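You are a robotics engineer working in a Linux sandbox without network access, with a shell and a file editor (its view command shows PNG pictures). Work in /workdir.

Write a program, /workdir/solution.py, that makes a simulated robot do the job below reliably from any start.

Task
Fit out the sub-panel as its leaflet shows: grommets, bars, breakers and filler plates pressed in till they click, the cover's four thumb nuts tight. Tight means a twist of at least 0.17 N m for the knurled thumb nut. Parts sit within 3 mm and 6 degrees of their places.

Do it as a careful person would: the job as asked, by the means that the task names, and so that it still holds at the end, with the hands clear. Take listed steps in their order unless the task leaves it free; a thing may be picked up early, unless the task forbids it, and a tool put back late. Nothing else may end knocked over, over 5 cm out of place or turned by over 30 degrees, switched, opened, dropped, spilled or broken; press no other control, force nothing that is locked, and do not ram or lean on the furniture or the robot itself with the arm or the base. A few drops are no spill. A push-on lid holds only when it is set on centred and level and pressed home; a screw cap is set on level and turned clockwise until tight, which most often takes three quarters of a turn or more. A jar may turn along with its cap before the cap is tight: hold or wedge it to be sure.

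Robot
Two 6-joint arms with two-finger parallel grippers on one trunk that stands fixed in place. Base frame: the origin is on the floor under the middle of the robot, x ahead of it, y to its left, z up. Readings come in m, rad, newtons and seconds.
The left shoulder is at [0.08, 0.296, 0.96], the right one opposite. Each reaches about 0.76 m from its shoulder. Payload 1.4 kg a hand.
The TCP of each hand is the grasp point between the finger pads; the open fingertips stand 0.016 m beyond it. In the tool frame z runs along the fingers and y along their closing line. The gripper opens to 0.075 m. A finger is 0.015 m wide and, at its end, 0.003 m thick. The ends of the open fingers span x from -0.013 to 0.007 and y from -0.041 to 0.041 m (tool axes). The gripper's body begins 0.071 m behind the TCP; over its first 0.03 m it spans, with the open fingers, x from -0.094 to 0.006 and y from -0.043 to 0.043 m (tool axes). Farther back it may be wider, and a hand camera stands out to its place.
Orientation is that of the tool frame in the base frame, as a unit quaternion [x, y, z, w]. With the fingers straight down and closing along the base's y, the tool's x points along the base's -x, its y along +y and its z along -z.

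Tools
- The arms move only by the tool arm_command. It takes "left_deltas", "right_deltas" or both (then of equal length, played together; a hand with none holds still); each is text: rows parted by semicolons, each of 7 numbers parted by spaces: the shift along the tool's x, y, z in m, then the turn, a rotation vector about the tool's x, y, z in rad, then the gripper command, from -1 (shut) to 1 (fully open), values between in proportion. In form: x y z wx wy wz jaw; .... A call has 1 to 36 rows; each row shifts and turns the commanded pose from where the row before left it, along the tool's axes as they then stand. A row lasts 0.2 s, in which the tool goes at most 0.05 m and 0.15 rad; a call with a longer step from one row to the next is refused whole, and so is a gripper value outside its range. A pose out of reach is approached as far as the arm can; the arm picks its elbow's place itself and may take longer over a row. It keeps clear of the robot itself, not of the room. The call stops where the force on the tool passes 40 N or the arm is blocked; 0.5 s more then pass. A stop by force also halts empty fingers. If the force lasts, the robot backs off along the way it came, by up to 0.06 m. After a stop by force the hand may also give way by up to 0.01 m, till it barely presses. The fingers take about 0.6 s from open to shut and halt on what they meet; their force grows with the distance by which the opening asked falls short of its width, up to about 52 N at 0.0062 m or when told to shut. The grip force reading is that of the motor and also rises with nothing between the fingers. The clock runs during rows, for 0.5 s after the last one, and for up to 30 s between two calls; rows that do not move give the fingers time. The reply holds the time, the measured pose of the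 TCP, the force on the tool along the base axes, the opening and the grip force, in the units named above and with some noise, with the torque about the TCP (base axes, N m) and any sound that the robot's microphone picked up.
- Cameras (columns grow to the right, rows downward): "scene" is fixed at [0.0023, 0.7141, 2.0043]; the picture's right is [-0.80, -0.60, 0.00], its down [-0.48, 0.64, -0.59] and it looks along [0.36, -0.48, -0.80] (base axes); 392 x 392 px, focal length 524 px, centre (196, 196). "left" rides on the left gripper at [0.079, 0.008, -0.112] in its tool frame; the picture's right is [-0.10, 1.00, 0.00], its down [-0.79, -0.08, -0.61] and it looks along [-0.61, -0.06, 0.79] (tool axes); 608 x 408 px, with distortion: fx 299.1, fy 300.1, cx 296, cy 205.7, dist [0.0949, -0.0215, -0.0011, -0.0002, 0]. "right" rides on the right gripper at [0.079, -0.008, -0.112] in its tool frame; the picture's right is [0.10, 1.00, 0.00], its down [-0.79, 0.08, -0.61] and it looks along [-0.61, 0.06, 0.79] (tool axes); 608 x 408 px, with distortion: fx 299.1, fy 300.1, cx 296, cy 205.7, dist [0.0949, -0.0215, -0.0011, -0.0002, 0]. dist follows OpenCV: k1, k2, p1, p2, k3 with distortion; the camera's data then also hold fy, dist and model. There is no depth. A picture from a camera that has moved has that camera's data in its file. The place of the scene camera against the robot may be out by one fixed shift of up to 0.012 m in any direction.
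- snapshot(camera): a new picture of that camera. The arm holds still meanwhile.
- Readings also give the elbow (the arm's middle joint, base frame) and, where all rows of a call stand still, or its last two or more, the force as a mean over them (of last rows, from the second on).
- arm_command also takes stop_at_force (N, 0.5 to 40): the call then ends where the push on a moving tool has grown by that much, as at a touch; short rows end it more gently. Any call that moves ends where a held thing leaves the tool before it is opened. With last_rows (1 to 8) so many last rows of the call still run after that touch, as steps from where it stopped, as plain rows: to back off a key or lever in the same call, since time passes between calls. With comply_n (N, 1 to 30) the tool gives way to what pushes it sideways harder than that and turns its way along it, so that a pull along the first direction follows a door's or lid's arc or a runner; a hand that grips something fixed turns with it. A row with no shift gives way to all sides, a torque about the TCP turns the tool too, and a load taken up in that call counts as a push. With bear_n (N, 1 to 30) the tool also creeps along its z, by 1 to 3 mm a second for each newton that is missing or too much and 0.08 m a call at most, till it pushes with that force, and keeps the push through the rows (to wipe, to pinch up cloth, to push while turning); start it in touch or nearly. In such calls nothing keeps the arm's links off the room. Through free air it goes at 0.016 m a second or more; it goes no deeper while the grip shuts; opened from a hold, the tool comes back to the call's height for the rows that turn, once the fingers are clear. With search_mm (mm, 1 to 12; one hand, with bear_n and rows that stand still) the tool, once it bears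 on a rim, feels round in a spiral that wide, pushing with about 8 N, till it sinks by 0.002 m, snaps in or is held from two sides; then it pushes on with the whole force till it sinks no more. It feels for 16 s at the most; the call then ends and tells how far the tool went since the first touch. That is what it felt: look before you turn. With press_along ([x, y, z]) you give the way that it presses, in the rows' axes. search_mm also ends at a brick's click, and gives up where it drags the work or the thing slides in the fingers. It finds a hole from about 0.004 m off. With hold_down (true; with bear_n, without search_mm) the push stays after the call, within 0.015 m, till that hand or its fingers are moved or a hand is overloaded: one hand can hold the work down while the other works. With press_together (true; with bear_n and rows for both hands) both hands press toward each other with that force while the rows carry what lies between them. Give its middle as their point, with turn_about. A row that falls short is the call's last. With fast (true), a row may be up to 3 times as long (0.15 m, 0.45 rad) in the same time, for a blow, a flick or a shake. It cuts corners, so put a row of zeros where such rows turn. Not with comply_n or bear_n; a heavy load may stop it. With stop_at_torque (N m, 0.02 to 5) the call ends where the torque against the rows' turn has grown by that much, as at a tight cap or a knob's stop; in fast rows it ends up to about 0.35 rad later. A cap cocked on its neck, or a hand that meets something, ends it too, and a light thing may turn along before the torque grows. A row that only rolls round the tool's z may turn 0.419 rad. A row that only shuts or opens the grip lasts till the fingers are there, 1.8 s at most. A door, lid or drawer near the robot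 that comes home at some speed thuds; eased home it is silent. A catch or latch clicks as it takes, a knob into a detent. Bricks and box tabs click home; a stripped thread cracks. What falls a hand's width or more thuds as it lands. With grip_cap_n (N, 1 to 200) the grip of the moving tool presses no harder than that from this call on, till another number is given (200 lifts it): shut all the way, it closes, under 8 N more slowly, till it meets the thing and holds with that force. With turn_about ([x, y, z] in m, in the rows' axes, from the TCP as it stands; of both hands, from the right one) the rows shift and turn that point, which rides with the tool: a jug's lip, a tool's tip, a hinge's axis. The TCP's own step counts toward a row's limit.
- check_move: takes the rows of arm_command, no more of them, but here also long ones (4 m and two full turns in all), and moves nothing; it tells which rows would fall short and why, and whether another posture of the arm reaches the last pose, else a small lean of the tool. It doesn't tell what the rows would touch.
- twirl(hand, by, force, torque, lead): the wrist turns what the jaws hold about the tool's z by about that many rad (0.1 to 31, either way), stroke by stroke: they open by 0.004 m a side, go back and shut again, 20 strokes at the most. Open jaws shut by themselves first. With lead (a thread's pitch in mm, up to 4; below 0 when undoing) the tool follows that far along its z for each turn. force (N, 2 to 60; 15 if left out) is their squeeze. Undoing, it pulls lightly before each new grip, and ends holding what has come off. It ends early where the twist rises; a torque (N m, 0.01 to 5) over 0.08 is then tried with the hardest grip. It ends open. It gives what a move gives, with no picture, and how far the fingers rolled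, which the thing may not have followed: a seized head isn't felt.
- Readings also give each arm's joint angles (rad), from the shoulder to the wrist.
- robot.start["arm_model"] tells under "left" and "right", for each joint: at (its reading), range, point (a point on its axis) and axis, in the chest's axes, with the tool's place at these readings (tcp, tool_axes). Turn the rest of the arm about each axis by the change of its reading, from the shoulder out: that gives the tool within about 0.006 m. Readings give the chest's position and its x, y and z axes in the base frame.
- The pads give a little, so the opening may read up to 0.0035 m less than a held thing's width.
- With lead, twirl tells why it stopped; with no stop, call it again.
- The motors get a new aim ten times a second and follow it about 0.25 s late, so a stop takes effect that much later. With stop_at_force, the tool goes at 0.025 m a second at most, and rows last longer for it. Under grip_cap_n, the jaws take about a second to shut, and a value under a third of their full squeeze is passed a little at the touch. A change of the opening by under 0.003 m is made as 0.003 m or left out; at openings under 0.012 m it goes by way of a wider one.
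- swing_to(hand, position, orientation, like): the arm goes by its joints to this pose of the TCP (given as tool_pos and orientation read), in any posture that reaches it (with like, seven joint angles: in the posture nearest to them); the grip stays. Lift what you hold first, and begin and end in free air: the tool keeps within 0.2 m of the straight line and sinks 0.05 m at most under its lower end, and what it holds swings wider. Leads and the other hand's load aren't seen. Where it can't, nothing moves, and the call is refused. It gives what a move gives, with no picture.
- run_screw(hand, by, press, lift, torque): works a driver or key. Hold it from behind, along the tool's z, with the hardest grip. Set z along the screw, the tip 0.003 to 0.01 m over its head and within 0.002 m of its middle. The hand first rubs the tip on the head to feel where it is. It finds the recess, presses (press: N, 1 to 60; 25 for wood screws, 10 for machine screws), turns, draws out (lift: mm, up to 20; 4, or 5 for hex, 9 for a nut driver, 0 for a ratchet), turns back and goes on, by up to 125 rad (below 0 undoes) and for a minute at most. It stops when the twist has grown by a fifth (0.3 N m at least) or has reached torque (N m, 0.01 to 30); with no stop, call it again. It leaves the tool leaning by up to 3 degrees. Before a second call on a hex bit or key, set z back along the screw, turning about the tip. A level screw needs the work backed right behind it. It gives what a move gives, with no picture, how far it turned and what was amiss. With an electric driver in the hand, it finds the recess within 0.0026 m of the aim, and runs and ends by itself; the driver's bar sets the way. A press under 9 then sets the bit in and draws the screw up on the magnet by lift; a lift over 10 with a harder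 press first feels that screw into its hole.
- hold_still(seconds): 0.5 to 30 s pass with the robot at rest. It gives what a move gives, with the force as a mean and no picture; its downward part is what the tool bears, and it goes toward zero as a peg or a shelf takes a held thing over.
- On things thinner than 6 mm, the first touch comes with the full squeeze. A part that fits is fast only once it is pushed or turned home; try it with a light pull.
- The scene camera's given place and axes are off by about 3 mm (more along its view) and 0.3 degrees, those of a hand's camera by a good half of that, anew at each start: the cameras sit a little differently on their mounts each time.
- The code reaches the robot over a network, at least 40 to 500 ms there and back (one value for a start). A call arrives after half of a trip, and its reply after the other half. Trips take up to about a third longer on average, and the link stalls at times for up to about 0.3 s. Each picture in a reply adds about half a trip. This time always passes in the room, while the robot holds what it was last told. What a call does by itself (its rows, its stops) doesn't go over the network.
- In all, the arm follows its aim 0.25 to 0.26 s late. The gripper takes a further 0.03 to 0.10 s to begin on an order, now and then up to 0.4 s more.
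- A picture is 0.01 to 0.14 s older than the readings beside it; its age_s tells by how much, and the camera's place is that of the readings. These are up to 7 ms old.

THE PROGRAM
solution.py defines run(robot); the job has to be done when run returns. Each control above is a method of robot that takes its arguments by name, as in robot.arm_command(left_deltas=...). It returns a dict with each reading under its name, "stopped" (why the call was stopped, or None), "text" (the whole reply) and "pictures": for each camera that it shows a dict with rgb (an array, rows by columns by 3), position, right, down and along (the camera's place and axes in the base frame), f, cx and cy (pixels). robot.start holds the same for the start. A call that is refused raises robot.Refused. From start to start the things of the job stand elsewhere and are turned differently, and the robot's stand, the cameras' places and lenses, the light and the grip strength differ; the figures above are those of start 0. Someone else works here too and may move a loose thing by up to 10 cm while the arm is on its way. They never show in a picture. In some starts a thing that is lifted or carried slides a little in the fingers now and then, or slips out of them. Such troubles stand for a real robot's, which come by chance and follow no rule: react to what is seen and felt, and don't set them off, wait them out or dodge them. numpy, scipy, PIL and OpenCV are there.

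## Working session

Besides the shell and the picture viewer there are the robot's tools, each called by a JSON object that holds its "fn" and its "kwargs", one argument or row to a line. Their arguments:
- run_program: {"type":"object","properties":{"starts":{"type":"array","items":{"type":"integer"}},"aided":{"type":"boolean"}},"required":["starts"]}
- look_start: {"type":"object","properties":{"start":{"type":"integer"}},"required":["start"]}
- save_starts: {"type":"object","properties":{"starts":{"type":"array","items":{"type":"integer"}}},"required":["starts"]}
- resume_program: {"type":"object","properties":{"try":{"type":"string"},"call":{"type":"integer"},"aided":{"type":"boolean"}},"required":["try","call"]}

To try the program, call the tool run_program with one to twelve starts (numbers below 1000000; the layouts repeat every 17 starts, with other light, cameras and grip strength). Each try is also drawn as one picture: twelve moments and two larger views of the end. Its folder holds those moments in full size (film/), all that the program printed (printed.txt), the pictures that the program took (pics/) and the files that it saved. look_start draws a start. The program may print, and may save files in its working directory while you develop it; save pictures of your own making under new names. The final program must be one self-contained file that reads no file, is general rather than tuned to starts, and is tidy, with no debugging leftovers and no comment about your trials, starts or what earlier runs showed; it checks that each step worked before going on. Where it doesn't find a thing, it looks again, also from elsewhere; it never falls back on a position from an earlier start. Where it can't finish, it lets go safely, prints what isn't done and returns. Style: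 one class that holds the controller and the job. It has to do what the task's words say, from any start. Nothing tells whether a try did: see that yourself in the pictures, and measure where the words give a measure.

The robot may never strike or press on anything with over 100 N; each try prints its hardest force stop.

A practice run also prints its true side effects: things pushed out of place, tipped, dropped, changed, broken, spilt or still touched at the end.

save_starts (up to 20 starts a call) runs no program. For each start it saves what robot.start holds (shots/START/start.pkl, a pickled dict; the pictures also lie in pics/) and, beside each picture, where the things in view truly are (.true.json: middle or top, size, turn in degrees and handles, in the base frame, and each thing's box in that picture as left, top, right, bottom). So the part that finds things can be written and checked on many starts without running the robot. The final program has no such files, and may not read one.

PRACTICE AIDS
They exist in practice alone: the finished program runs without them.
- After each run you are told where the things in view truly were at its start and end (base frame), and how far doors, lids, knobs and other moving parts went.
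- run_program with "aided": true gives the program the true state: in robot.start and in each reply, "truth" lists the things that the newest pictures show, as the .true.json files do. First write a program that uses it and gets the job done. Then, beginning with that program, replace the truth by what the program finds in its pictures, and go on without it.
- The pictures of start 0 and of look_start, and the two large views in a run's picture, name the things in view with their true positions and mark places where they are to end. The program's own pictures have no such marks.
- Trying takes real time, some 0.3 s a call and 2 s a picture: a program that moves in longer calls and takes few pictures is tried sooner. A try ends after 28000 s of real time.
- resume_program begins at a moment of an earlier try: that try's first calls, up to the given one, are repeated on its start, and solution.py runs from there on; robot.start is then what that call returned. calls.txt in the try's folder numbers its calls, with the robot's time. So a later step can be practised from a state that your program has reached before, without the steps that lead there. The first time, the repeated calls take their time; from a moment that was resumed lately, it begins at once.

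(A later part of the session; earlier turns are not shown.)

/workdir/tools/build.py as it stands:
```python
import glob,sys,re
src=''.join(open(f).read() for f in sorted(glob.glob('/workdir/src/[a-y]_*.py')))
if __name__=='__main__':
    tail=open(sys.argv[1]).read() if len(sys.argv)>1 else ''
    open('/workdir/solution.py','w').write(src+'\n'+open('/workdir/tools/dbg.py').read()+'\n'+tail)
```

```bash
cd /workdir; cat src/a_geom.py src/b_vision.py
```

```text
"""Fit out the sub-panel: grommets, bars, breakers, cover, thumb nuts and filler plates.

Everything is found by fitting solid models to the hand cameras' pictures. The panel also serves as the
target on which the arms' readings are calibrated. Poses are 4 x 4 matrices in metres; models are drawn in mm.
"""
from functools import lru_cache
from types import SimpleNamespace as NS

import cv2
import numpy as np
from scipy.spatial import ConvexHull
from scipy.spatial.transform import Rotation

# ---------------------------------------------------------------- poses

X, Y, Z = 0, 1, 2
UP = np.array([0.0, 0.0, 1.0])


def frame(shift=(0, 0, 0), turn=(0, 0, 0)):
    shift, turn = np.broadcast_arrays(np.asarray(shift, float), np.asarray(turn, float))
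    T = np.zeros(shift.shape[:-1] + (4, 4))
    T[..., :3, :3] = Rotation.from_rotvec(turn.reshape(-1, 3).copy()).as_matrix().reshape(T[..., :3, :3].shape)
    T[..., :3, 3], T[..., 3, 3] = shift, 1
    return T


def about(axis, angle):
    angle = np.asarray(angle, float)
    T = np.zeros(angle.shape + (4, 4))
    i, j = (axis + 1) % 3, (axis + 2) % 3
    T[..., axis, axis] = T[..., 3, 3] = 1
    T[..., i, i] = T[..., j, j] = np.cos(angle)
    T[..., j, i] = np.sin(angle)
    T[..., i, j] = -T[..., j, i]
    return T


def inv(T):
    out = np.zeros_like(T)
    out[..., :3, :3] = np.swapaxes(T[..., :3, :3], -1, -2)
    out[..., :3, 3] = -(out[..., :3, :3] @ T[..., :3, 3:])[..., 0]
    out[..., 3, 3] = 1
    return out


def put(T, points):
    """Points (n, 3) carried by one pose or by each of a stack of poses; one point by one pose."""
    points = np.asarray(points, float)
    shift = T[..., :3, 3] if points.ndim == 1 else T[..., None, :3, 3]
    return points @ np.swapaxes(T[..., :3, :3], -1, -2) + shift


def twist(T):
    """A pose as its shift and rotation vector."""
    turn = Rotation.from_matrix(T[..., :3, :3].reshape(-1, 3, 3)).as_rotvec()
    return np.concatenate([T[..., :3, 3], turn.reshape(T.shape[:-2] + (3,))], -1)


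def untwist(v):
    return frame(v[..., :3], v[..., 3:])


def flat_poses(rows, height):
    """Level poses from rows of x, y and yaw."""
    T = about(Z, rows[..., 2])
    T[..., :2, 3], T[..., Z, 3] = rows[..., :2], height
    return T


def lifted(T, height):
    return frame(np.multiply.outer(height, UP)) @ T


def aimed(at, heading, lean, roll=0):
    """A tool pose with the fingers leaning from straight down toward a heading."""
    return frame(at) @ about(Z, heading) @ about(Y, np.pi - lean) @ about(Z, roll)


def norm(v):
    return np.linalg.norm(v, axis=-1)


def grid(*axes):
    return np.stack(np.meshgrid(*axes, indexing='ij'), -1).reshape(-1, len(axes))


def settle_fit(misses, x, trusted):
    """Robust least squares for a nearly linear problem; the first `trusted` misses are never outliers."""
    for _ in range(2):
        r = misses(x)
        J = np.array([misses(x + d) - r for d in 1e-5 * np.eye(len(x))]).T * 1e5
        w = np.ones(len(r))
        for _ in range(8):
            d = -np.linalg.solve(J.T @ (J * w[:, None]), J.T @ (w * r))
            w[trusted:] = 1 / (1 + ((r + J @ d)[trusted:] / 2.5) ** 2)
        x = x + d
    return x


# ---------------------------------------------------------------- the arm

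AXES = (Z, Y, Y, Y, X, Z)
JOINTS = [0, 1, 3, 4, 5, 6]
MASSES = ((1, (0, 0, 0.13), 1.2), (2, (-0.04, 0, 0.12), 0.9), (3, (0, 0, 0.04), 0.4), (4, (0, 0, 0.02), 0.4),
          (5, (0, 0, 0.07), 0.6))


def arm_geometry(model, chest):
    """Links and limits of an arm, with its joints counted from the upright posture."""
    at, axis, point, limits = (np.array(model[key])[JOINTS] for key in ('at', 'axis', 'point', 'range'))
    side = np.sign(axis[0, Z])
    sign, zero = np.array([side, 1, 1, 1, side, side]), np.array([0, 0, 0, 0, np.pi / 2, 0])
    q = (at - zero) * sign
    point = np.vstack([point, model['tcp']]) + chest
    point[4] = point[5] = point[5] + axis[5] * ((point[4] - point[5]) @ axis[5])
    links, T = [], np.eye(4)
    for i in range(7):
        links.append(put(inv(T), point[i]))
        T = T @ frame(links[-1]) @ (about(AXES[i], q[i]) if i < 6 else np.eye(4))
    limits = np.sort((limits - zero[:, None]) * sign[:, None], 1)
    return NS(links=np.array(links), shifts=frame(links), limits=limits, sign=sign, zero=zero)


def link_frames(arm, q):
    T, out = np.eye(4), []
    for i in range(6):
        T = T @ arm.shifts[i] @ about(AXES[i], q[..., i])
        out.append(T)
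    return out + [T @ arm.shifts[6]]


def forward(arm, q):
    return link_frames(arm, q)[6]


def inverse(arm, T):
    L, R = arm.links, T[..., :3, :3]
    wrist = T[..., :3, 3] - R @ L[6] - L[0]
    q0 = np.arctan2(wrist[..., Y], wrist[..., X])
    M = about(Z, -q0)[..., :3, :3] @ R
    pitch = np.arctan2(M[..., 0, 2], M[..., 2, 2]) % (2 * np.pi)
    r = np.hypot(wrist[..., X], wrist[..., Y]) - L[1, X] - L[4, Z] * np.sin(pitch)
    h = wrist[..., Z] - L[1, Z] - L[4, Z] * np.cos(pitch)
    upper, fore = L[2, Z], np.hypot(L[3, X], L[3, Z])
    elbow = np.arccos(((r * r + h * h - upper ** 2 - fore ** 2) / (2 * upper * fore)).clip(-1, 1))
    q1 = np.arctan2(r, h) - np.arctan2(fore * np.sin(elbow), upper + fore * np.cos(elbow))
    q2 = elbow + np.arctan2(-L[3, X], L[3, Z])
    return np.stack([q0, q1, q2, pitch - q1 - q2, -np.arcsin(M[..., 1, 2].clip(-1, 1)),
                     np.arctan2(M[..., 1, 0], M[..., 1, 1])], -1)


def slack(arm, q):
    """How far a posture is from the joints' limits and from a stretched elbow."""
    return np.minimum(np.minimum(q - arm.limits[:, 0], arm.limits[:, 1] - q).min(-1), q[..., 2] - 0.45)


def sag(arm, q):
    """What the joints give under the arm's weight, unseen by the motors."""
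    F = link_frames(arm, q)
    torque = np.zeros(q.shape)
    for j in (3, 4):
        for link, centre, mass in MASSES:
            if link >= j:
                lever = F[link][..., :3, :3] @ np.array(centre) + F[link][..., :3, 3] - F[j][..., :3, 3]
                torque[..., j] -= (np.cross(lever, 9.81 * mass * UP) * F[j][..., :3, AXES[j]]).sum(-1)
    return np.array([0, 0, 0, 0.009, 0, 0]) * torque + np.array([0, 0, 0, 0.002, 0.004, 0]) * np.tanh(torque / 0.1)


# ---------------------------------------------------------------- solid models and their fit to pictures

PAINTS = dict(wood=(165, 130, 92), board=(140, 100, 50), steel=(128, 128, 130), black=(48, 45, 42), hole=(40, 28, 16),
              copper=(215, 120, 65), white=(205, 198, 185), metal=(175, 172, 166), green=(40, 120, 50),
              red=(190, 45, 40), blue=(45, 85, 175), brass=(200, 155, 50), yellow=(215, 160, 25), hand=(55, 53, 50))
PAINT = {name: i for i, name in enumerate(PAINTS)}
COLOURS = [PAINT[name] for name in ('green', 'red', 'blue', 'yellow', 'copper')]
TINT = np.log(np.array(list(PAINTS.values()), float) + 20)
OPPONENT = np.array([[1 / 3, 1 / 3, 1 / 3], [0.9, -0.9, 0], [0.45, 0.45, -0.9]])


def solid(paint, corners, step=2.5, edges=True):
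    """A convex solid, with marks spread along its edges."""
    pts = np.array(corners, float) / 1000
    hull = ConvexHull(pts)
    planes, face = np.unique(np.round(hull.equations, 6) + 0.0, axis=0, return_inverse=True)
    marks = []
    for i, neighbours in enumerate(hull.neighbors if edges else []):
        for j in neighbours:
            if i < j and face[i] != face[j]:
                a, b = pts[list(set(hull.simplices[i]) & set(hull.simplices[j]))]
                count = max(1, round(norm(b - a) * 1000 / step))
                for t in (np.arange(count) + 0.5) / count:
                    marks.append([*(a + t * (b - a)), *(b - a) / norm(b - a), *planes[face[i], :3], *planes[face[j], :3]])
    low, high = pts.min(0), pts.max(0)
    return NS(paint=PAINT[paint], planes=planes, pts=pts, faces=pts[hull.simplices], normals=hull.equations[:, :3],
              low=low, high=high, radius=norm(pts - (low + high) / 2).max(), marks=np.array(marks).reshape(-1, 12))


def box(paint, x, y, z, foot=0, top=0, **options):
    """x and y are spans, or lengths about zero; the foot and the top may be chamfered."""
    x, y = [np.array((-v / 2, v / 2) if np.isscalar(v) else v) for v in (x, y)]
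    levels = (z[0], foot), (z[0] + foot, 0), (z[1] - top, 0), (z[1], top)
    return solid(paint, np.unique(np.vstack([grid(x + (c, -c), y + (c, -c), [h]) for h, c in levels]), axis=0), **options)


def rod(paint, at, diameter, span, axis=Z, sides=16, **options):
    angle = (np.arange(sides) + 0.5) * 2 * np.pi / sides
    radius = np.resize(diameter, 2) / 2 / np.cos(np.pi / sides) ** 0.67
    pts = np.array([(at[0] + r * np.cos(a), at[1] + r * np.sin(a), h) for a in angle for r, h in zip(radius, span)])
    return solid(paint, pts[:, {Z: [0, 1, 2], Y: [0, 2, 1]}[axis]], **options)


def shape(solids):
    low, high = np.min([s.low for s in solids], 0), np.max([s.high for s in solids], 0)
    return NS(solids=solids, marks=np.vstack([s.marks for s in solids]), low=low, high=high, corners=grid(*zip(low, high)),
              owner=np.concatenate([np.full(len(s.marks), i) for i, s in enumerate(solids)]),
              mids=np.array([(s.low + s.high) / 2 for s in solids]), radii=np.array([s.radius for s in solids]))


def shell(solids, spacing):
    """Points all over the surface of some solids."""
    pts = [s.pts for s in solids]
    for corners in np.vstack([s.faces for s in solids]):
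        n = int(np.ceil(2 * norm(corners - np.roll(corners, 1, 0)).max() / spacing))
        share = grid(np.arange(n + 1), np.arange(n + 1)) / n
        pts.append(corners[0] + share[share.sum(1) <= 1] @ (corners[1:] - corners[0]))
    pts = np.vstack(pts)
    return pts[np.unique(np.round(pts / spacing), axis=0, return_index=True)[1]]


def gaps(things, pts, far=0.02):
    """How far each point is from the nearest of a list of (shape, pose); below zero inside one."""
    flat = pts.reshape(-1, 3)
    out, low, high = np.full(len(flat), far), flat.min(0, initial=9) - far, flat.max(0, initial=-9) + far
    for model, T in things:
        corners = put(T, model.corners)
        if (corners.min(0) < high).all() and (corners.max(0) > low).all():
            local = put(inv(T), flat)
            near = np.flatnonzero(((local > model.low - far) & (local < model.high + far)).all(1))
            local = local[near].T
            out[near] = np.min([out[near]] + [(s.planes[:, :3] @ local + s.planes[:, 3:]).max(0)
                                              for s in model.solids if s.high[Z] - s.low[Z] > 2e-4], 0)
    return out.reshape(pts.shape[:-1])


def cast(scene, rays):
    """The nearest hit of each camera ray on a list of (shape, pose in the camera's frame)."""
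    n = len(rays)
    hit = NS(depth=np.full(n, 9.0), thing=np.full(n, -1), solid=np.full(n, -1), paint=np.full(n, -1),
             normal=np.zeros((n, 3)))
    length2 = (rays ** 2).sum(1)
    for k, (model, T) in enumerate(scene):
        eye, local = -T[:3, 3] @ T[:3, :3], rays @ T[:3, :3]
        rel = model.mids - eye
        near = (rel ** 2).sum(1)[:, None] - np.maximum(rel @ local.T, 0) ** 2 / length2 < model.radii[:, None] ** 2
        for i in np.flatnonzero(near.any(1)):
            s, idx = model.solids[i], np.flatnonzero(near[i])
            slope = s.planes[:, :3] @ local[idx].T + 1e-12
            t = -(s.planes[:, :3] @ eye + s.planes[:, 3])[:, None] / slope
            enter = np.where(slope < 0, t, -9)
            first = enter.max(0)
            ok = (first < np.where(slope > 0, t, 9).min(0)) & (first > 0) & (first < hit.depth[idx])
            if ok.any():
                idx = idx[ok]
                hit.depth[idx], hit.thing[idx], hit.solid[idx], hit.paint[idx] = first[ok], k, i, s.paint
                hit.normal[idx] = s.planes[enter[:, ok].argmax(0), :3] @ T[:3, :3].T
    return hit


def develop(picture):
    """A picture freed of its distortion, with the camera's pose as it was read."""
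    (h, w), f, centre = picture['rgb'].shape[:2], picture['f'], np.array([picture['cx'], picture['cy']])
    lens = np.array([[f, 0, centre[0]], [0, picture.get('fy', f), centre[1]], [0, 0, 1]])
    f *= 1.06
    ideal = np.array([[f, 0, centre[0]], [0, f, centre[1]], [0, 0, 1]])
    distortion = np.array(picture.get('dist', np.zeros(5)), float)
    mx, my = cv2.initUndistortRectifyMap(lens, distortion, None, ideal, (w, h), cv2.CV_32FC1)
    rgb = cv2.remap(picture['rgb'].astype(np.float32), mx, my, cv2.INTER_CUBIC, borderMode=cv2.BORDER_REPLICATE)
    axes = Rotation.from_matrix(np.array([picture[key] for key in ('right', 'down', 'along')]).T)
    return NS(log=np.log(cv2.GaussianBlur(rgb.clip(0, 255), (0, 0), 0.8) + 20), f=f, centre=centre, size=np.array([w, h]),
              rgb=rgb.clip(0, 255).astype(np.uint8),  #dbg
              valid=(mx > 1) & (mx < w - 2) & (my > 3) & (my < h - 2), read=frame(picture['position'], axes.as_rotvec()))


def pixels(view, P):
    return P[..., :2] / np.maximum(P[..., 2:], 1e-3) * view.f + view.centre


def rays_at(view, uv):
    return np.c_[(uv - view.centre) / view.f, np.ones(len(uv))]


def sample(image, uv):
    flat = np.asarray(uv, np.float32).reshape(-1, 2)
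    where = np.vstack([flat, np.zeros((256 - len(flat) % 256, 2), np.float32)]).reshape(-1, 256, 2)
    out = cv2.remap(image, where, None, cv2.INTER_LINEAR, borderMode=cv2.BORDER_REPLICATE)
    return out.reshape(-1, *image.shape[2:])[:len(flat)].reshape(*uv.shape[:-1], *image.shape[2:])


def outline(view, model, T, others=()):
    """The edge marks of a model that the camera can see, with the colour step expected across each."""
    m, R = model.marks, T[:3, :3]
    P = put(T, m[:, :3])
    front_a, front_b = (m[:, 6:9] @ R.T * P).sum(1) < 0, (m[:, 9:] @ R.T * P).sum(1) < 0
    smooth = (m[:, 6:9] * m[:, 9:]).sum(1) > 0.85
    uv = pixels(view, P)
    inside = (P[:, Z] > 0.02) & (uv > 3).all(1) & (uv < view.size - 4).all(1)
    idx = np.flatnonzero(np.where(smooth, front_a != front_b, front_a | front_b) & inside)
    idx = idx[view.valid[uv[idx, 1].astype(int), uv[idx, 0].astype(int)]]
    P, uv = P[idx], uv[idx]
    along = pixels(view, P + m[idx, 3:6] @ R.T * 1e-3) - uv
    span = norm(along) + 1e-9
    normal = along[:, ::-1] * (-1, 1) / span[:, None]
    hit = cast([(model, T), *others], rays_at(view, np.vstack([uv + normal * d for d in (-0.15, 0.15, -2, 2)])))
    thing, owner, depth, paint, face = (a.reshape(4, len(idx), *a.shape[1:])
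                                        for a in (hit.thing, hit.solid, hit.depth, hit.paint, hit.normal))
    before = depth < P[:, Z] - 0.002
    own = ((thing[:2] == 0) & (owner[:2] == model.owner[idx]) & (np.abs(depth[:2] - P[:, Z]) < 0.002)).any(0)
    covered = before[:2].any(0) | ((thing[2:] != 0) & before[2:]).any(0)
    differs = (paint[2] != paint[3]) | ((face[2] * face[3]).sum(1) < 0.8) | (np.abs(depth[2] - depth[3]) > 0.012)
    clean = (paint[0] == paint[2]) & (paint[1] == paint[3])
    keep = own & ~covered & differs & clean & (span > 0.25e-3 * view.f / P[:, Z])
    step = np.where((paint[2:] >= 0).all(0)[:, None], TINT[paint[3]] - TINT[paint[2]], 0) @ OPPONENT.T
    return NS(idx=idx[keep], pts=m[idx[keep], :3], normal=normal[keep], step=step[keep], uv=uv[keep])


def matches(view, marks, uv, reach):
    """For each mark: how far across its edge the picture's edge lies, and how sure that is."""
    t = np.arange(-reach - 1.5, reach + 1.6, 0.5)
    profile = sample(view.log, uv[:, None] + marks.normal[:, None] * t[:, None]) @ OPPONENT.T
    slope, t = profile[:, 2:] - profile[:, :-2], t[1:-1]
    size = norm(marks.step)[:, None]
    signed = np.maximum((slope * (marks.step / (size + 1e-9))[:, None]).sum(2), 0)
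    r = np.where(size > 0.45, signed, np.abs(slope[..., 0]))
    peak = (r[:, 1:-1] >= r[:, :-2]) & (r[:, 1:-1] > r[:, 2:])
    merit = peak * np.sqrt(r[:, 1:-1]) * np.exp(-0.5 * (t[1:-1] / (0.8 * reach)) ** 2)
    k, found = merit.argmax(1) + 1, merit.max(1) > 0
    a, b, c = (r[np.arange(len(k)), k + d] for d in (-1, 0, 1))
    offset = t[k] + 0.25 * (a - c) / np.minimum(a - 2 * b + c, -1e-6)
    return found * offset, found * b ** 2 / (b ** 2 + 0.04 ** 2)


def jacobian(view, T, marks):
    """Pixels across each edge per small shift and turn of the model in its own axes."""
    P = put(T, marks.pts)
    g = np.c_[marks.normal, -(marks.normal * P[:, :2]).sum(1) / P[:, Z]] * (view.f / P[:, 2:]) @ T[:3, :3]
    return np.c_[g, np.cross(marks.pts, g)]


def fit(view, model, T, others=(), prior=None, reaches=(8, 5, 3, 2, 1.5), centre=None):
    """Draw a model's pose in the camera's frame onto the picture's edges; None if too little of it shows."""
    prior = stiffness(0.02, 0.2) if prior is None else prior
    back = inv(T if centre is None else centre)
    for reach in reaches:
        marks = outline(view, model, T, others)
        if len(marks.idx) < 10:
            return None
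        for _ in range(3):
            offset, sure = matches(view, marks, pixels(view, put(T, marks.pts)), reach)
            J, away, d = jacobian(view, T, marks), twist(back @ T), np.zeros(6)
            for scale in (reach, reach / 2, reach / 3):
                w = sure / (1 + ((offset - J @ d) / scale) ** 2) ** 2 / 4
                info = J.T @ (J * w[:, None])
                d = np.linalg.solve(info + prior, J.T @ (w * offset) - prior @ away)
            T = T @ untwist(d)
    good = sure * np.exp(-0.5 * ((offset - J @ d) / 0.7) ** 2)
    return NS(T=T, info=info, score=good.mean(), count=len(good), marks=marks, good=good)


def stiffness(shift, turn, at=np.eye(4)):
    """The information matrix of a pose that is known to within these spreads at a frame that it carries."""
    carry = np.kron(np.eye(2), at[:3, :3].T) @ np.block([[np.eye(3), np.cross(at[:3, 3], np.eye(3))], [np.zeros((3, 3)), np.eye(3)]])
    return carry.T @ np.diag(1 / np.r_[np.resize(shift, 3), np.resize(turn, 3)] ** 2) @ carry


# Lightness, warmth and greenness of each paint against the table's wood, and their spreads.
LOOKS = dict(wood=((-0.05, 0, 0), (0.22, 0.06, 0.015)), board=((-0.34, 0.12, 0.02), (0.2, 0.07, 0.017)),
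             steel=((-0.1, -0.33, -0.025), (0.34, 0.08, 0.013)), black=((-0.55, -0.32, -0.022), (0.42, 0.1, 0.013)),
             hole=((-1.3, 0.1, -0.01), (0.25, 0.15, 0.035)), copper=((-0.1, 0.35, -0.06), (0.35, 0.18, 0.035)),
             white=((0.35, -0.28, -0.013), (0.22, 0.07, 0.012)), metal=((0.2, -0.33, -0.02), (0.28, 0.07, 0.012)),
             green=((-0.35, -0.36, 0.35), (0.45, 0.13, 0.11)), red=((-0.2, 0.42, -0.35), (0.45, 0.26, 0.11)),
             blue=((-0.15, -0.97, -0.08), (0.4, 0.25, 0.035)), brass=((0, 0.37, 0.16), (0.4, 0.12, 0.05)),
             yellow=((0, 0.55, 0.23), (0.27, 0.22, 0.08)), hand=((-0.8, -0.2, -0.02), (0.25, 0.09, 0.015)))
COARSE = 2


def coarse_pixels(view):
    return grid(np.arange(0, view.size[1], COARSE), np.arange(0, view.size[0], COARSE))[:, ::-1].astype(float)


def rate_paints(view):
    """How well each paint suits each pixel of a coarse grid; the table in the picture sets the white balance."""
    features = view.log[::COARSE, ::COARSE] @ np.array([[1 / 3, 1, -0.5], [1 / 3, 0, 1], [1 / 3, -1, -0.5]])
    rays = rays_at(view, coarse_pixels(view)) @ view.pose[:3, :3].T
    spot = view.pose[:3, 3] + rays * ((TABLE_Z - view.pose[Z, 3]) / np.minimum(rays[:, 2:], -1e-3))
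    near = (np.abs(spot[:, :2] - (0.45, 0)) < (0.3, 0.55)).all(1).reshape(features.shape[:2])
    seen = features[near & view.valid[::COARSE, ::COARSE]]
    wood = np.array([4.9, 0.38, 0.03])
    for spread in ((1, 0.12, 0.05), (1, 0.1, 0.04), (0.5, 0.08, 0.03), (0.5, 0.06, 0.02), (0.4, 0.05, 0.02)):
        w = np.exp(-0.5 * (((seen - wood) / spread) ** 2).sum(1))
        wood = (w @ seen + wood) / (w.sum() + 1)
    view.features, view.wood = features - wood, wood  #dbg
    mean, spread = np.array([LOOKS[name] for name in PAINTS], np.float32).transpose(1, 0, 2)
    off = (((features - wood).astype(np.float32)[..., None, :] - mean) / spread) ** 2
    suits = -2.5 * np.log1p(off.sum(-1) / 4) - 0.3 * np.log(spread.prod(1))
    return np.maximum(suits - suits.max(-1, keepdims=True), -4)


def speckles(model, count):
    """Points spread over a model's open surface: place, normal, paint and the area that each stands for."""
    random, rows = np.random.default_rng(0), []
    areas = [norm(np.cross(s.faces[:, 1] - s.faces[:, 0], s.faces[:, 2] - s.faces[:, 0])) / 2 for s in model.solids]
    worth = [4 if s.paint in COLOURS else 1 for s in model.solids]
    for s, area, k in zip(model.solids, areas, worth):
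        n = int(np.ceil(count * k * area.sum() / sum(a.sum() for a in areas)))
        which = np.searchsorted(np.cumsum(area) / area.sum(), (np.arange(n) + 0.5) / n)
        pts = np.einsum('nk,nki->ni', random.dirichlet((1, 1, 1), n), s.faces[which])
        above = pts + s.normals[which] * 4e-4
        free = np.all([(above @ o.planes[:, :3].T + o.planes[:, 3]).max(1) > 0 for o in model.solids], 0)
        rows.append(np.c_[pts, s.normals[which], np.full(n, s.paint), np.full(n, area.sum() / n)][free])
    return np.vstack(rows)


def explain(view, scene, afresh=True):
    """Note on a view's coarse grid the paint and depth that the known things (shape, pose) account for."""
    size = view.suits.shape[:2]
    if afresh:
        view.depth, view.paint = 9.0 * view.valid[::COARSE, ::COARSE], np.zeros(size, int)
        view.depth[[0, -1]] = view.depth[:, [0, -1]] = 0
        view.gain = view.suits - view.suits[..., :1]
    for model, T in scene:
        T = inv(view.pose) @ T
        corners = put(T, model.corners)
        uv = pixels(view, corners) / COARSE if corners[:, Z].min() > 0.01 else np.array([(0, 0), view.size])
        (u0, v0), (u1, v1) = (np.clip(limit, 0, size[::-1]).astype(int) for limit in (uv.min(0), uv.max(0) + 2))
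        v, u = grid(np.arange(v0, v1), np.arange(u0, u1)).T
        hit = cast([(model, T)], rays_at(view, np.c_[u, v] * COARSE))
        near = (hit.thing >= 0) & (hit.depth < view.depth[v, u])
        v, u, paint = v[near], u[near], hit.paint[near]
        view.depth[v, u], view.paint[v, u] = hit.depth[near], paint
        view.gain[v, u] = view.suits[v, u] - view.suits[v, u, paint][:, None]


def gains(view, dots, poses):
    """For each pose: how much better the picture is explained with the thing there, and the pixels seen."""
    T = (inv(view.pose) @ poses).astype(np.float32)
    dots = dots.astype(np.float32)
    P = T[:, :3, :3] @ dots[:, :3].T + T[:, :3, 3:]
    facing = -(np.einsum('nji,nj->ni', T[:, :3, :3], T[:, :3, 3]) @ dots[:, 3:6].T + (dots[:, :3] * dots[:, 3:6]).sum(1))
    depth = np.maximum(P[:, Z], 0.01)
    u, v = (((P[:, i] / depth * view.f + view.centre[i]) / COARSE + 0.5).clip(0, view.depth.shape[1 - i] - 1).astype(int)
            for i in (X, Y))
    area = np.maximum(facing, 0) * dots[:, 7] * view.f ** 2 / depth ** 3 * (depth < view.depth[v, u] + 0.003)
    return (area * view.gain[v, u, dots[:, 6].astype(int)]).sum(1), area.sum(1)


def edge_gains(view, marks, poses, blur):
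    """For each pose in the camera's frame: how much of the expected edges the picture shows there."""
    soft = cv2.GaussianBlur(view.log, (0, 0), blur) @ OPPONENT.T.astype(np.float32)
    use = np.arange(len(marks.idx))[::len(marks.idx) // 200 + 1]
    size, uv = norm(marks.step[use]), pixels(view, put(poses, marks.pts[use]))
    step = sample(soft, uv + blur * marks.normal[use]) - sample(soft, uv - blur * marks.normal[use])
    agree = np.where(size > 0.45, (step * marks.step[use]).sum(-1) / (size + 1e-9), np.abs(step[..., 0]))
    return np.sqrt((agree * sample(view.valid.astype(np.float32), uv)).clip(0, 0.25)).sum(-1) / max(len(use), 1)


def seek(view, model, T, others, prior):
    """Like fit, for a pose that may be as far off as the prior allows: the best of several starts."""
    marks, random = outline(view, model, T, others), np.random.default_rng(0)
    if len(marks.idx) < 10:
        return None
    spread = np.linalg.cholesky(np.linalg.inv(prior))
    draws = random.normal(size=(1500, 6))
    for blur, size in ((3, 0.3), (2, 0.12), (1.2, 0)):
        merit = edge_gains(view, marks, T @ untwist(draws @ spread.T), blur) - 0.002 * (draws ** 2).sum(1)
        spots, best = pixels(view, put(T @ untwist(draws @ spread.T), marks.pts[::len(marks.pts) // 8])), []
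        for _ in range(12 if size else 3):
            best.append(merit.argmax())
            merit[norm(spots - spots[best[-1]]).mean(1) < 1.2 * blur + 1] = -9
        draws = (draws[best][:, None] + size * random.normal(size=(len(best), 60 if size else 1, 6))).reshape(-1, 6)
    fits = [fit(view, model, start, others, prior, (4, 2.5, 1.5, 1.5), T) for start in [T, *(T @ untwist(draws @ spread.T))]]
    return max(filter(None, fits), key=lambda found: found.score * found.count ** 0.3, default=None)
```

```bash
cd /workdir; cat tools/dev.py tools/show.py tools/lg tools/p1.py tools/p2.py tools/t10.py; ls /tmp/e*.py; ls data | head -80
```

```text
import pickle, glob, sys, time
import build,os
open('/tmp/all.py','w').write(build.src); exec(compile(build.src,'/tmp/all.py','exec'))
np.set_printoptions(suppress=True,linewidth=200)
def log(*a):
    if os.environ.get('V'): print(*a)
def draw(v, items, scale=2, crop=None, gamma=1):
    im = cv2.resize((255*(v.rgb/255.)**gamma).astype(np.uint8), None, fx=scale, fy=scale, interpolation=cv2.INTER_CUBIC)
    for uv, col in items:
        for p in uv: cv2.circle(im, tuple(int(x) for x in np.round(((p + 0.5) * scale - 0.5) * 8)), 6, col, -1, cv2.LINE_AA, 3)
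    if crop is not None: 
        c=[int(max(0,x)*scale) for x in crop]; im = im[c[1]:c[3], c[0]:c[2]]
    return np.ascontiguousarray(cv2.rotate(im, cv2.ROTATE_180)[..., ::-1])
def sheet(ims,cols,out='/tmp/m.png',labels=None):
    H=max(i.shape[0] for i in ims);W=max(i.shape[1] for i in ims)
    ims=[cv2.copyMakeBorder(i,0,H-i.shape[0],0,W-i.shape[1],0) for i in ims]
    for i,l in zip(ims,labels or []): cv2.putText(i,str(l),(3,13),0,0.42,(0,255,255),1)
    while len(ims)%cols: ims.append(np.zeros_like(ims[0]))
    cv2.imwrite(out,np.vstack([np.hstack(ims[i:i+cols]) for i in range(0,len(ims),cols)]))
def tcp(last,h): return frame(last[h+'_tool_pos'],Rotation.from_quat(last[h+'_orientation']).as_rotvec())
def records(run,pics=False):
    out=[]; f=open(f'/workdir/runs/{run}/rec.pkl','rb')
    while True:
        try: out.append(pickle.load(f))
        except (EOFError,pickle.UnpicklingError): break
    if pics:
        files={c:sorted(glob.glob(f'/workdir/runs/{run}/pics/*_{c}.png'),key=lambda f:int(f.split('/')[-1].split('_')[0])) for c in('left','right','scene')}
        for i,r in enumerate(out):
            for c,p in r[2].get('pictures',{}).items():
                p['file']=files[c].pop(0)
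                if pics==True or i==0: load(p)
    return out
def load(p):
    if 'rgb' not in p: p['rgb']=cv2.imread(p['file'])[...,::-1]
    return p
def topmap(J,hi=(),k=420):
    im=np.full((int(0.62*k),int(1.3*k),3),(150,180,200),np.uint8); px=lambda P:np.c_[(0.62-P[:,1])*k,(0.8-P[:,0])*k]
    for m,T in J.scene()[1:]:
        for s in sorted(m.solids,key=lambda s:put(T,s.pts)[:,2].max()):
            cv2.fillConvexPoly(im,cv2.convexHull((px(put(T,s.pts))*8).astype(np.int32)),list(PAINTS.values())[s.paint][::-1],cv2.LINE_AA,3)
    for P in hi: cv2.circle(im,tuple(px(P[None])[0].astype(int)),5,(255,0,255),-1)
    for h in J.hands: cv2.circle(im,tuple(px(np.array([[0.06,0.3*h.side]]))[0].astype(int)),int(0.67*k),(0,0,0),1)
    return im
def keep(*a): pass
def kept(run):
    out=[]; f=open(glob.glob(f'/workdir/runs/{run}*/views.pkl')[0],'rb')
    while True:
        try: out.append(NS(**pickle.load(f)))
        except (EOFError,pickle.UnpicklingError): return out
def opened(v):
    if v.rgb.ndim<3:
        v.rgb=cv2.imdecode(v.rgb,1); H,W=v.rgb.shape[:2]; v.size=np.array([W,H]); v.log=np.log(cv2.GaussianBlur(v.rgb.astype(np.float32),(0,0),0.8)+20)
        v.valid,v.whole=[np.unpackbits(a)[:H*W].reshape(H,W)>0 for a in(v.valid,v.whole)]
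    return v
def overlay(v,scale=1,crop=None,gamma=0.7,marks=True):
    opened(v); b=inv(v.pose); things=[(PANEL,b@v.panel)]+[(KINDS[n].model,b@T) for n,T in v.parts]; hs=[x for n,T,w,_ in v.hands for x in hand_shapes(w,b@T,PALM)]
    items=[(outline(v,m,T,[t for t in things if t[1] is not T]+hs).uv[::2 if scale<2 else 1],(0,255,0) if m is PANEL else (255,0,255)) for m,T in things] if marks else []
    return draw(v,items,scale,crop,gamma)
# show.py run '[view numbers]' scale cols [crop half-size w,h] [marks]
from dev import *
V=kept(sys.argv[1]); idx=eval(sys.argv[2]); sc=float(sys.argv[3]); w,h=eval(sys.argv[5])[:2] if len(sys.argv)>5 else (304,204); c=(eval(sys.argv[5])+(0,0))[2:4] if len(sys.argv)>5 else (0,0)
idx=[i for i,v in enumerate(V) if v.tag in idx.split(',')] if isinstance(idx,str) else list(idx)
sheet([overlay(V[i],sc,(304-c[0]-w,204-c[1]-h,304-c[0]+w,204-c[1]+h),marks=len(sys.argv)<7) for i in idx],int(sys.argv[4]),labels=[f'{i} {V[i].tag}' for i in idx])
#!/bin/bash
# lg RUN [exclude regex]
grep -v "found\|${2:-zzzz}" /workdir/runs/$1*/log.txt | cut -d']' -f2- | cut -c1-${W:-190} | tr -s ' ' | sed 's/\[ /[/g; s/ \]/]/g'
from t4 import *
def loaded(s):
    J=Job(NS(start=pickle.load(open(f'/workdir/shots/{s}/start.pkl','rb')))); J.panel,E=pickle.load(open(f'/workdir/data/cal_s{s}.pkl','rb'))
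    for h,e in zip(J.hands,E): h.errors=e
    J.parts=[NS(kind=KINDS[n],pose=T) for n,T in pickle.load(open(f'/workdir/data/parts_s{s}.pkl','rb'))]
    J.area=ConvexHull(np.vstack([put(T,m.corners)[:,:2] for m,T in J.scene()[1:]])).equations
    return J
if __name__=='__main__':
  for n in KINDS: t=time.time(); g=grips_of(n); print(n,len(g.tool),g.seats.sum(),'%.1f'%(time.time()-t),end='; ')
  print()
  for s in eval(sys.argv[1]):
    J=loaded(s); done=[]; line=[]; t=time.time()
    for tk in LEAFLET:
        c=[p for p in J.parts if p.kind is tk.kind and not any(p is d for d in done)]
        if not c: J.parts.append(NS(kind=tk.kind,pose=J.panel@tk.seat)); done.append(J.parts[-1]); line.append('--'); continue
        for depth in range(3):
            b=max([J.best_pick(p,tk,depth) for p in c],key=lambda b:b.value)
            if b.value>0.3*0.4**depth: break
        p=b.part if b.value else c[0]
        line.append('%s:%s'%(tk.kind.name[:3].strip(),'%s%d%s%02d'%(b.hand.name[0],depth,b.step.how[:3][-1],b.value*99) if b.value else 'FAIL(%.2f)'%max(J.ease(h,p.pose@spins(p.kind),grips_of(p.kind.name),J.obstacles(p)).max() for h in J.hands for p in c)))
        p.pose=J.panel@tk.seat; done.append(p)
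    print(s,'%.0fs'%(time.time()-t),*line,flush=True)
from p1 import *
g=grips_of('thumb nut'); print(np.degrees(np.arccos(-g.tool[:,2,2])).round()*np.sign(g.tool[:,0,2]*g.tool[:,0,0]+1e-9), g.worth.round(2), g.seats*1)
for s in range(17):
    J=loaded(s); J.panel[2,3]=TABLE_Z+PANEL_HEIGHT/1000; J.parts=[NS(kind=t.kind,pose=J.panel@t.seat) for t in LEAFLET[5:13]]; line=[]
    for tk in LEAFLET[13:17]:
        best=(0,)
        for h in J.hands:
            P=J.panel@tk.seat@about(Z,np.radians(np.arange(0,360,3))); tools=P[:,None]@g.tool; q=J.joints(h,tools); ok=slack(h.arm,q)>0.05
            i,k=np.nonzero(ok); ok[i,k]=hand_room(J.obstacles(),tools[i,k],np.full(len(i),0.034))>0.001
            k=ok.sum(0).argmax(); best=max(best,(ok[:,k].sum()*3,h.name[0],round(np.degrees(np.arccos(-g.tool[k,2,2]))),round(norm(P[0,:2,3]-h.arm.links[0,:2]),2)))
        line.append('%3d %s lean %2d r %.2f |'%best)
    print('%2d'%s,*line,'panel',J.panel[:2,3].round(2),round(np.degrees(twist(J.panel)[5])))
from t5 import *
def compare(J,TR):
    A=np.array([put(p.pose,p.kind.middle) for p in J.parts]); B=np.array([t['centre'] for t in TR]); M=np.eye(2); o=np.zeros(2)
    for it in range(3):
        d=norm((A[:,None,:2]@M+o)-B[None,:,:2]); j=d.argmin(0); ok=d.min(0)<0.025/(1+it*0.6); a,b=A[j[ok],:2],B[ok,:2]
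        u,_,vt=np.linalg.svd((a-a.mean(0)).T@(b-b.mean(0))); M=u@vt; o=b.mean(0)-a.mean(0)@M
    out=[];err=[]
    for t,jj,dd in zip(TR,j,d.min(0)):
        p=J.parts[jj]; tilt=np.degrees(np.arccos(p.pose[2,2].clip(-1,1))); k=tkind(t)
        dy=(np.degrees(twist(p.pose)[5])-t['yaw']+180/max(1,k.turns))%(360/max(1,k.turns))-180/max(1,k.turns) if t['tilt']<5 and k.turns else 0
        if dd>0.006 or p.kind is not k or abs(tilt-t['tilt'])>10 or abs(dy)>5: out.append(f"BAD {k.name} {t['centre']} tilt {t['tilt']} -> "+(f"{p.kind.name} d={dd*1000:.0f} tilt {tilt:.0f} dyaw {dy:.0f} sc {p.score:.2f}" if dd<0.02 else 'none'))
        else: err.append(dd*1000)
    return out,err
if __name__=='__main__':
  for s in eval(sys.argv[1]):
    J,V=calibrated(s); t=time.time()
    for v in V: v.suits=rate_paints(v)
    J.find_parts(V); out,err=compare(J,truths(V))
    print(s,'%.0fs'%(time.time()-t),len(J.parts),'err %.1f %.1f'%(np.mean(err),np.max(err)),[k.name for k in KINDS.values() if J.missing(k)],*['%s %.2f/%.0f'%(f[0].name[-5:],min([p.score for p in J.parts if p.kind in f],default=0),min([p.merit for p in J.parts if p.kind in f],default=0)) for f in FAMILIES])
    for o in out[:4]: print('    ',o)
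    pickle.dump([(p.kind.name,p.pose) for p in J.parts],open(f'/workdir/data/parts_s{s}.pkl','wb'))
/tmp/e1.py
/tmp/e2.py
/tmp/e3.py
body.pkl
cal1.pkl
cal2.pkl
cal_s0.pkl
cal_s1.pkl
cal_s10.pkl
cal_s11.pkl
cal_s12.pkl
cal_s13.pkl
cal_s14.pkl
cal_s15.pkl
cal_s16.pkl
cal_s2.pkl
cal_s3.pkl
cal_s4.pkl
cal_s5.pkl
cal_s6.pkl
cal_s7.pkl
cal_s8.pkl
cal_s9.pkl
parts_s0.pkl
parts_s1.pkl
parts_s10.pkl
parts_s11.pkl
parts_s12.pkl
parts_s13.pkl
parts_s14.pkl
parts_s15.pkl
parts_s16.pkl
parts_s2.pkl
parts_s3.pkl
parts_s4.pkl
parts_s5.pkl
parts_s6.pkl
parts_s7.pkl
parts_s8.pkl
parts_s9.pkl
s0
s1
s10
s11
s12
s13
s14
s15
s16
s2
s3
s4
s5
s6
s7
s8
s9
```

```bash
cd /workdir; cat /tmp/e2.py; echo ------; cat /tmp/e3.py; cat tools/t4.py tools/t5.py | head -60
```

```text
def go(robot,J):
    self=J; tk=LEAFLET[13]
    hand,seat=J.bring(tk); part=hand.held
    checkpoint(J,'brought')
    self.hover(hand, seat)
    T, point = self.panel @ seat @ hand.grip.tool, inv(hand.grip.tool)[:3, 3]
    def st(t): log('  ', t, (self.panel[:3, :3].T @ self.miss(hand, T, point) * 1000).round(1), np.degrees(twist(inv(self.panel @ seat) @ self.tool(hand) @ inv(hand.grip.tool))[3:]).round(1), 'F', hand.force, hand.moment, ((hand.aim-hand.q)*1000).round(), J.reading.get('heard'))
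    log('lean',np.degrees(np.arccos(-T[2,2])))
    o=J.other(hand); o.jaw=-1; spot=put(J.panel@tk.seat,(0,0,0.012)); Q,C=J.vantages(o,spot,(0.06,0.1,0.14)); d=C[:,:3,3]-spot
    k=np.argmin(d[:,2]/norm(d)+norm(d)+9*(d[:,2]<0.03)); J.travel(o,Q[k]); J.look(o,'side')
    for offset in NUDGES:
        aim = frame(self.panel[:3, :2] @ offset) @ T
        if offset.any(): self.settle(hand, lifted(aim, self.miss(hand, T, point)[Z] + 0.006), 0.0008, point)
        h=self.lower(hand,aim,point); st('lowered'); J.look(o,'side')
        if h<0.015: break
    checkpoint(J,'lowered')
    self.press(hand,aim,0,point); st('relaxed')
    for i in range(3):
        r=J.robot.twirl(hand=hand.name,by=6.28,force=12,lead=0.8); J.reading=r; J.read(hand); log(r['stopped'],[(k,v) for k,v in r.items() if not k.startswith(('left_','right_','chest','text'))]); st('twirl'); J.look(o,'side')
    log(r['text'])
------
def go(robot,J):
    self=J; tk=LEAFLET[13]; hand=J.hands[0]; part=hand.held; o=J.other(hand); grip=hand.grip
    J.carry(); yaw=twist(inv(J.panel@tk.seat)@part.pose)[5]
    base=J.panel@tk.seat@about(Z,yaw); point=inv(grip.tool)[:3,3]
    def arc(a,b,z,free): J.move(hand,J.joints(hand,lifted(base@about(Z,np.linspace(a,b,14)[1:])@grip.tool,z)),free=free)
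    a=0; z=0.001; lo=np.radians(-238); J.set_jaw(hand,0,grip_cap_n=200)
    for i in range(2):
        out=[]
        for b in np.linspace(a,lo,25)[1:]:
            arc(a,b,z,False); a=b; out.append('%.2f/%d%s'%(hand.moment[2],(hand.aim-hand.q)[5]*1000,J.reading.get('heard','')))
        log(*out)
        J.set_jaw(hand,0.04)
        arc(lo,0,z,True); a=0; J.settle(hand,lifted(base@about(Z,a)@grip.tool,z),0.0015,point); J.set_jaw(hand,0)
    J.set_jaw(hand,0.04)
from t1 import *
def calibrated(s):
    J,V=survey(s); J.panel,E=pickle.load(open(f'/workdir/data/cal_s{s}.pkl','rb'))
    for h,e in zip(J.hands,E): h.errors=e
    for v in V: J.locate(v)
    return J,V
def truths(V):
    out={}
    for v in V:
        for t in v.truth: out[t['name'],tuple(t['centre'])]=t
    return list(out.values())
def top(v,T,w,h,z,k=2.5):
    g=grid(np.arange(h*k)/-k+h/2,np.arange(w*k)/k-w/2)[:,::-1]/1000
    uv=pixels(v,put(inv(v.pose)@T,np.c_[g,np.full(len(g),z/1000)]))
    return sample(v.rgb,uv).reshape(int(h*k),int(w*k),3)[...,::-1].copy()
if __name__=='__main__':
    ims=[]
    for s in(1,10,6,11):
        J,V=calibrated(s); c=[t for t in truths(V) if 'cover' in t['name']][0]; T=frame([*c['centre'][:2],0.74],[0,0,np.radians(c['yaw'])])
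        for v in sorted(V,key=lambda v:norm(pixels(v,put(inv(v.pose),T[:3,3]))-(300,90)))[:1]:
            im=top(v,T,360,240,2,2)
            for x in range(-150,151,50): cv2.line(im,(360+2*x,0),(360+2*x,8),(0,0,255))
            for y in range(-100,101,20): cv2.line(im,(0,240-2*y),(720,240-2*y),(0,0,255)) if y==0 else cv2.line(im,(355,240-2*y),(365,240-2*y),(0,0,255))
            ims.append(im)
    sheet(ims,2)
from t4 import *
NAMES={'panel cover':'cover','cable grommet':'grommet','thirty amp breaker':'30 A breaker','twenty amp breaker':'20 A breaker','fifteen amp breaker':'15 A breaker','knurled thumb nut':'thumb nut'}
def tkind(t): return KINDS[NAMES.get(t['name'],t['name'])]
if __name__=='__main__':
  items=[]
  for s in range(int(sys.argv[1]),17,2):
    J,V=calibrated(s); TR=truths(V)
    for v in V: v.suits=rate_paints(v); explain(v,[(TABLE,frame((0,0,TABLE_Z))),(PANEL,J.panel)])
    for t in TR:
        k=tkind(t); rests=[0] if t['tilt']<20 else range(1,len(k.rests))
        for i,v in enumerate(V):
            c=put(inv(v.pose),np.array(t['centre'])); uv=pixels(v,c)
            if c[2]<0.05 or norm(c)>0.5 or (uv<20).any() or (uv>v.size-20).any() or not v.valid[int(uv[1]),int(uv[0])]: continue
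            yaws=np.radians(t['yaw']+np.array([0] if t['tilt']<20 else [0,90,180,270]))
            g=flat_poses(grid(t['centre'][0]+np.arange(-.018,.0181,.003),t['centre'][1]+np.arange(-.018,.0181,.003),yaws),TABLE_Z)
            P=np.concatenate([g@k.rests[r] for r in rests]); G,A=gains(v,k.dots,P); b=G.argmax()
            others=[(PANEL,inv(v.pose)@J.panel),(TABLE,inv(v.pose)@frame((0,0,TABLE_Z)))]
            T=inv(v.pose)@P[b]
            f=fit(v,k.model,T,others,stiffness(0.006,(0.03,0.03,0.03)),reaches=(5,3,2,1.5))
            if f: items.append(NS(s=s,i=i,kind=k.name,T=f.T,score=f.score,count=f.count,gain=G[b],area=A[b],truth=t,world=v.pose@f.T,hand=v.hand.name,cam=v.pose,rest=rests[b//len(g)]))
  pickle.dump(items,open(f'/tmp/it{sys.argv[1]}.pkl','wb'))
```

View /workdir/start0/pics/000_scene.png

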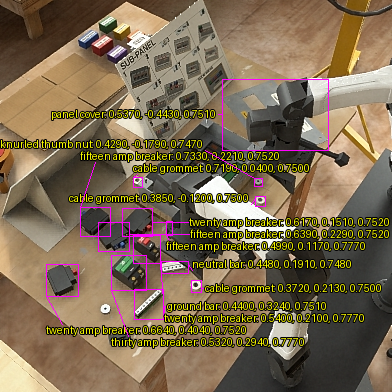

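```bash
cd /workdir; ls runs | tail -12; for r in 029 030; do echo == $r; W=400 tools/lg $r 'view\|panel\|travel' | tail -22; done
```

```text
022_start8
023_start10
023_start6
024_start6
025_start10
025_start8
026_start10
026_start6
027_start6
028_start6
029_start6
030_start6
== 029
 [-0.4 -0.2 0.9] -31.6 0.1 10.0 19.5 
 settle 1.2/-0 [0.8 0.9 -0.3]
 cap 30
 [1.3 -0.4 0.2] -3.5 0.03 7.0 27.8 
 [0.7 -0.2 0.3] -7.5 0.09 9.0 26.3 
 [0. 0. 0.2] -12.8 0.19 24.0 25.8 
 [0.1 -0.3 0.] -20.8 0.2 20.0 28.9 
 [0.8 -0.9 0.1] -31.3 0.14 9.0 28.2 
 settle 2.8/-0 1.0/-1 [0.8 0.6 -1.2]
 cap 45
 [0.9 0.1 -0.2] -3.1 0.14 13.0 41.6 
 [0.7 -0.2 0.1] -7.1 0.06 12.0 40.1 
 [0.3 -0.1 -0.3] -12.1 0.2 33.0 39.1 
 [-0. 0.1 -0.6] -19.6 0.31 39.0 39.5 
 [0.3 -0.6 -0.4] -29.9 0.26 31.0 41.9 
 settle 1.1/0 [0.1 1. 0.1]
 cap 200
 [0.8 0.2 0.9] -2.3 0.35 26.0 59.7 
 [0.9 -0.1 0.8] -6.7 0.25 18.0 60.0 
 [0. -0. 0.8] -13.1 0.16 15.0 59.6 
 [-0.1 -0.2 0.9] -19.6 0.35 41.0 60.0 
 [-0.5 0. 0.6] -28.3 0.48 60.0 60.3 
== 030grep: /workdir/runs/030*/log.txt: No such file or directory
```

```bash
cd /workdir; ls runs/030*/ runs/029*/ runs/028*; cat runs/030*/printed.txt | head -30; W=420 tools/lg 028 'view\|panel\|travel' | tail -32
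```

```text
runs/028_start6:
calls.txt
film
film.png
log.txt
pics
printed.txt
rec.pkl
solution.py
state_345.txt
state_351.txt
state_357.txt
state_363.txt
state_369.txt
state_375.txt
state_381.txt
views.pkl

runs/029_start6/:
calls.txt
film
film.png
log.txt
pics
printed.txt
rec.pkl
solution.py
state_390.txt
state_399.txt
state_408.txt
state_417.txt
state_426.txt
state_435.txt
state_447.txt
state_456.txt
views.pkl

runs/030_start6/:
calls.txt
film
film.png
printed.txt
rec.pkl
solution.py
Traceback (most recent call last):
  File "solution.py", line 1635, in run
    J=restore(Recorder(robot),BLOB,456); go(robot,J)
                                         ~~^^^^^^^^^
  File "solution.py", line 1627, in go
    arc(a,b,z,False); a=b; out.append('%.2f/%d%s'%(hand.moment[2],(hand.aim-hand.q)[5]*1000,J.reading.get('heard','')))
    ~~~^^^^^^^^^^^^^
  File "solution.py", line 1622, in arc
    def arc(a,b,z,free): J.move(hand,J.joints(hand,lifted(base@about(Z,np.linspace(a,b,14)[1:])@grip.tool,z)),free=free)
                         ~~~~~~^^^^^^^^^^^^^^^^^^^^^^^^^^^^^^^^^^^^^^^^^^^^^^^^^^^^^^^^^^^^^^^^^^^^^^^^^^^^^^^^^^^^^^^^^
  File "solution.py", line 946, in move
    self.glide(hand, knots + hand.bias + (1 + FLEX) * burdens + friction * np.vstack([way[:1], way]), step)
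    ~~~~~~~~~~^^^^^^^^^^^^^^^^^^^^^^^^^^^^^^^^^^^^^^^^^^^^^^^^^^^^^^^^^^^^^^^^^^^^^^^^^^^^^^^^^^^^^^^^^^^^^
  File "solution.py", line 916, in glide
    self.send(hand, np.array([np.interp(times, rows, column) for column in fine.T]).T, **options)
    ~~~~~~~~~^^^^^^^^^^^^^^^^^^^^^^^^^^^^^^^^^^^^^^^^^^^^^^^^^^^^^^^^^^^^^^^^^^^^^^^^^^^^^^^^^^^^
  File "solution.py", line 903, in send
    self.command(hand, twist(inv(poses[:-1]) @ poses[1:]), **options)
    ~~~~~~~~~~~~^^^^^^^^^^^^^^^^^^^^^^^^^^^^^^^^^^^^^^^^^^^^^^^^^^^^^
  File "solution.py", line 896, in command
    raise Setback(self.reading['stopped'] or short[0])
<run_path>.Setback: stopped in row 4 (left hand): the held thing left the tool; the commanded pose is now the measured one
 closed [-0.8 0.1 0.2] [0.5 -0.4 177.3] F [0.6 0. 0.2] [-0.01 -0.06 0.] [-5. -3. -4. -2. 1. -1.] 0.0227 16.2 None
 CHECKPOINT 351 c
 turned [1.5 2. -0.2] [0.1 -0.7 57.8] F [-0.7 0.5 0.3] [0.02 -0.02 0.04] [-7. 10. -12. 16. -11. 14.] 0.0227 16.1 None
 turned [1.6 -0.4 -0.1] [-0.2 -0.6 -62.5] F [1.9 -2.1 0.6] [-0.08 0.04 0.04] [2. -11. 6. -7. -11. 10.] 0.0227 16.1 None
 open [1.8 -0.8 -0.2] [-0.2 -0.7 -62.5] F [-0.5 -0.3 0.] [-0.06 0. 0.06] [-0. -10. 4. -6. -12. 10.] 0.0396 0.0 None
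 settle 0.3/-1 [0.3 0.2 -0.6]
 closed [-0.7 -0.5 0.8] [0.3 -0.3 177.2] F [0.5 0.2 -0.4] [-0.01 0.02 0.] [-7. -0. -6. -3. -1. 1.] 0.0227 16.0 None
 CHECKPOINT 357 c
 turned [1.7 3. 0.2] [0.2 -0.9 57.6] F [-1.5 -0.3 0.2] [0.08 -0.05 0.06] [-8. 10. -11. 17. -13. 11.] 0.0227 16.3 None
 turned [2.3 -1.1 0.3] [-0.2 -1. -62.7] F [1.5 -1.9 -0.2] [0. 0.07 0.05] [0. -9. 5. -9. -18. 8.] 0.0227 16.8 None
 open [1.7 -0.9 0.2] [-0.1 -0.8 -62.7] F [1. -1.6 -0.4] [-0.06 0.02 0.05] [-1. -7. 2. -5. -15. 7.] 0.0396 0.0 None
 settle 0.1/-0 [-0. -0.1 -0.3]
 closed [-0.6 -0.6 0.4] [0.2 -0.4 177.1] F [2.6 -1.3 0.9] [0. 0.14 -0.02] [-7. -2. -7. -1. -2. -1.] 0.0227 16.5 None
 CHECKPOINT 363 c
 turned [1.4 2.6 -0.] [0.2 -0.8 57.6] F [-2.1 -0.2 1.] [0.03 -0.09 0.08] [-8. 10. -12. 17. -11. 12.] 0.0227 16.9 None
 turned [2.3 -0.8 -0.] [0.2 -0.9 -62.8] F [2.6 -3. 0.3] [0.07 0.17 0.07] [1. -5. -3. 1. -14. 8.] 0.0227 17.1 None
 open [0.7 -0.7 0.1] [0.1 -0.4 -62.8] F [-0.2 -0.7 -1.] [0. 0.02 0.03] [1. -6. -3. -2. -7. 8.] 0.0396 0.0 None
 settle 0.2/-0 [0.2 0.1 -0.2]
 closed [-0.5 -0.6 1.1] [0.3 -0.1 177.] F [2. 0.7 0.3] [-0.03 0.05 -0.03] [-6. -3. -2. -7. -2. -1.] 0.0227 15.9 None
 CHECKPOINT 369 c
 turned [1.7 2.1 0.6] [0.3 -0.7 57.3] F [-1.4 1. 0.3] [-0.06 -0.02 0.03] [-6. 11. -11. 14. -10. 9.] 0.0227 16.7 None
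 turned [1.9 -0.5 0.7] [0.2 -0.7 -62.5] F [1.2 -2.5 -0.1] [0.03 0.04 0.01] [2. -6. 1. -3. -11. 14.] 0.0227 17.3 None
 open [1.7 -0.4 0.6] [0.1 -0.5 -63.] F [0.6 -1.7 -0.2] [0.01 0.01 0.] [1. -8. 2. -5. -9. 5.] 0.0396 0.0 None
 settle 0.4/0 [-0.4 -0. 0.5]
 closed [-0.8 -0.4 1.3] [0.3 -0.4 177.] F [0.7 -0.1 0.] [0.02 0.01 -0.02] [-7. -1. -4. -5. -0. -1.] 0.0227 16.9 None
 CHECKPOINT 375 c
 turned [1.9 2.6 0.5] [0.3 -0.9 57.4] F [-1.8 0.8 0.2] [-0.04 0.04 0.07] [-7. 13. -12. 16. -10. 10.] 0.0227 16.7 None
 turned [2.1 -0.8 0.2] [0.2 -0.8 -63.1] F [-2.1 -0.6 1.5] [-0.06 -0.11 0.05] [1. -4. -3. -1. -12. 2.] 0.0227 16.9 None
 open [2. -1. 0.2] [0.1 -0.7 -63.4] F [0.1 -1.7 -0.7] [-0.06 0. 0.] [-3. -3. -3. -3. -12. -3.] 0.0396 0.1 None
 settle 0.8/-1 [-0.2 -0.8 -1.1]
 closed [0.5 -0.6 0.1] [0.3 -0.2 176.8] F [2. -0.3 -0.2] [-0.05 0.1 -0.02] [-5. -5. -2. -5. -2. -3.] 0.0227 16.5 None
 CHECKPOINT 381 c
```

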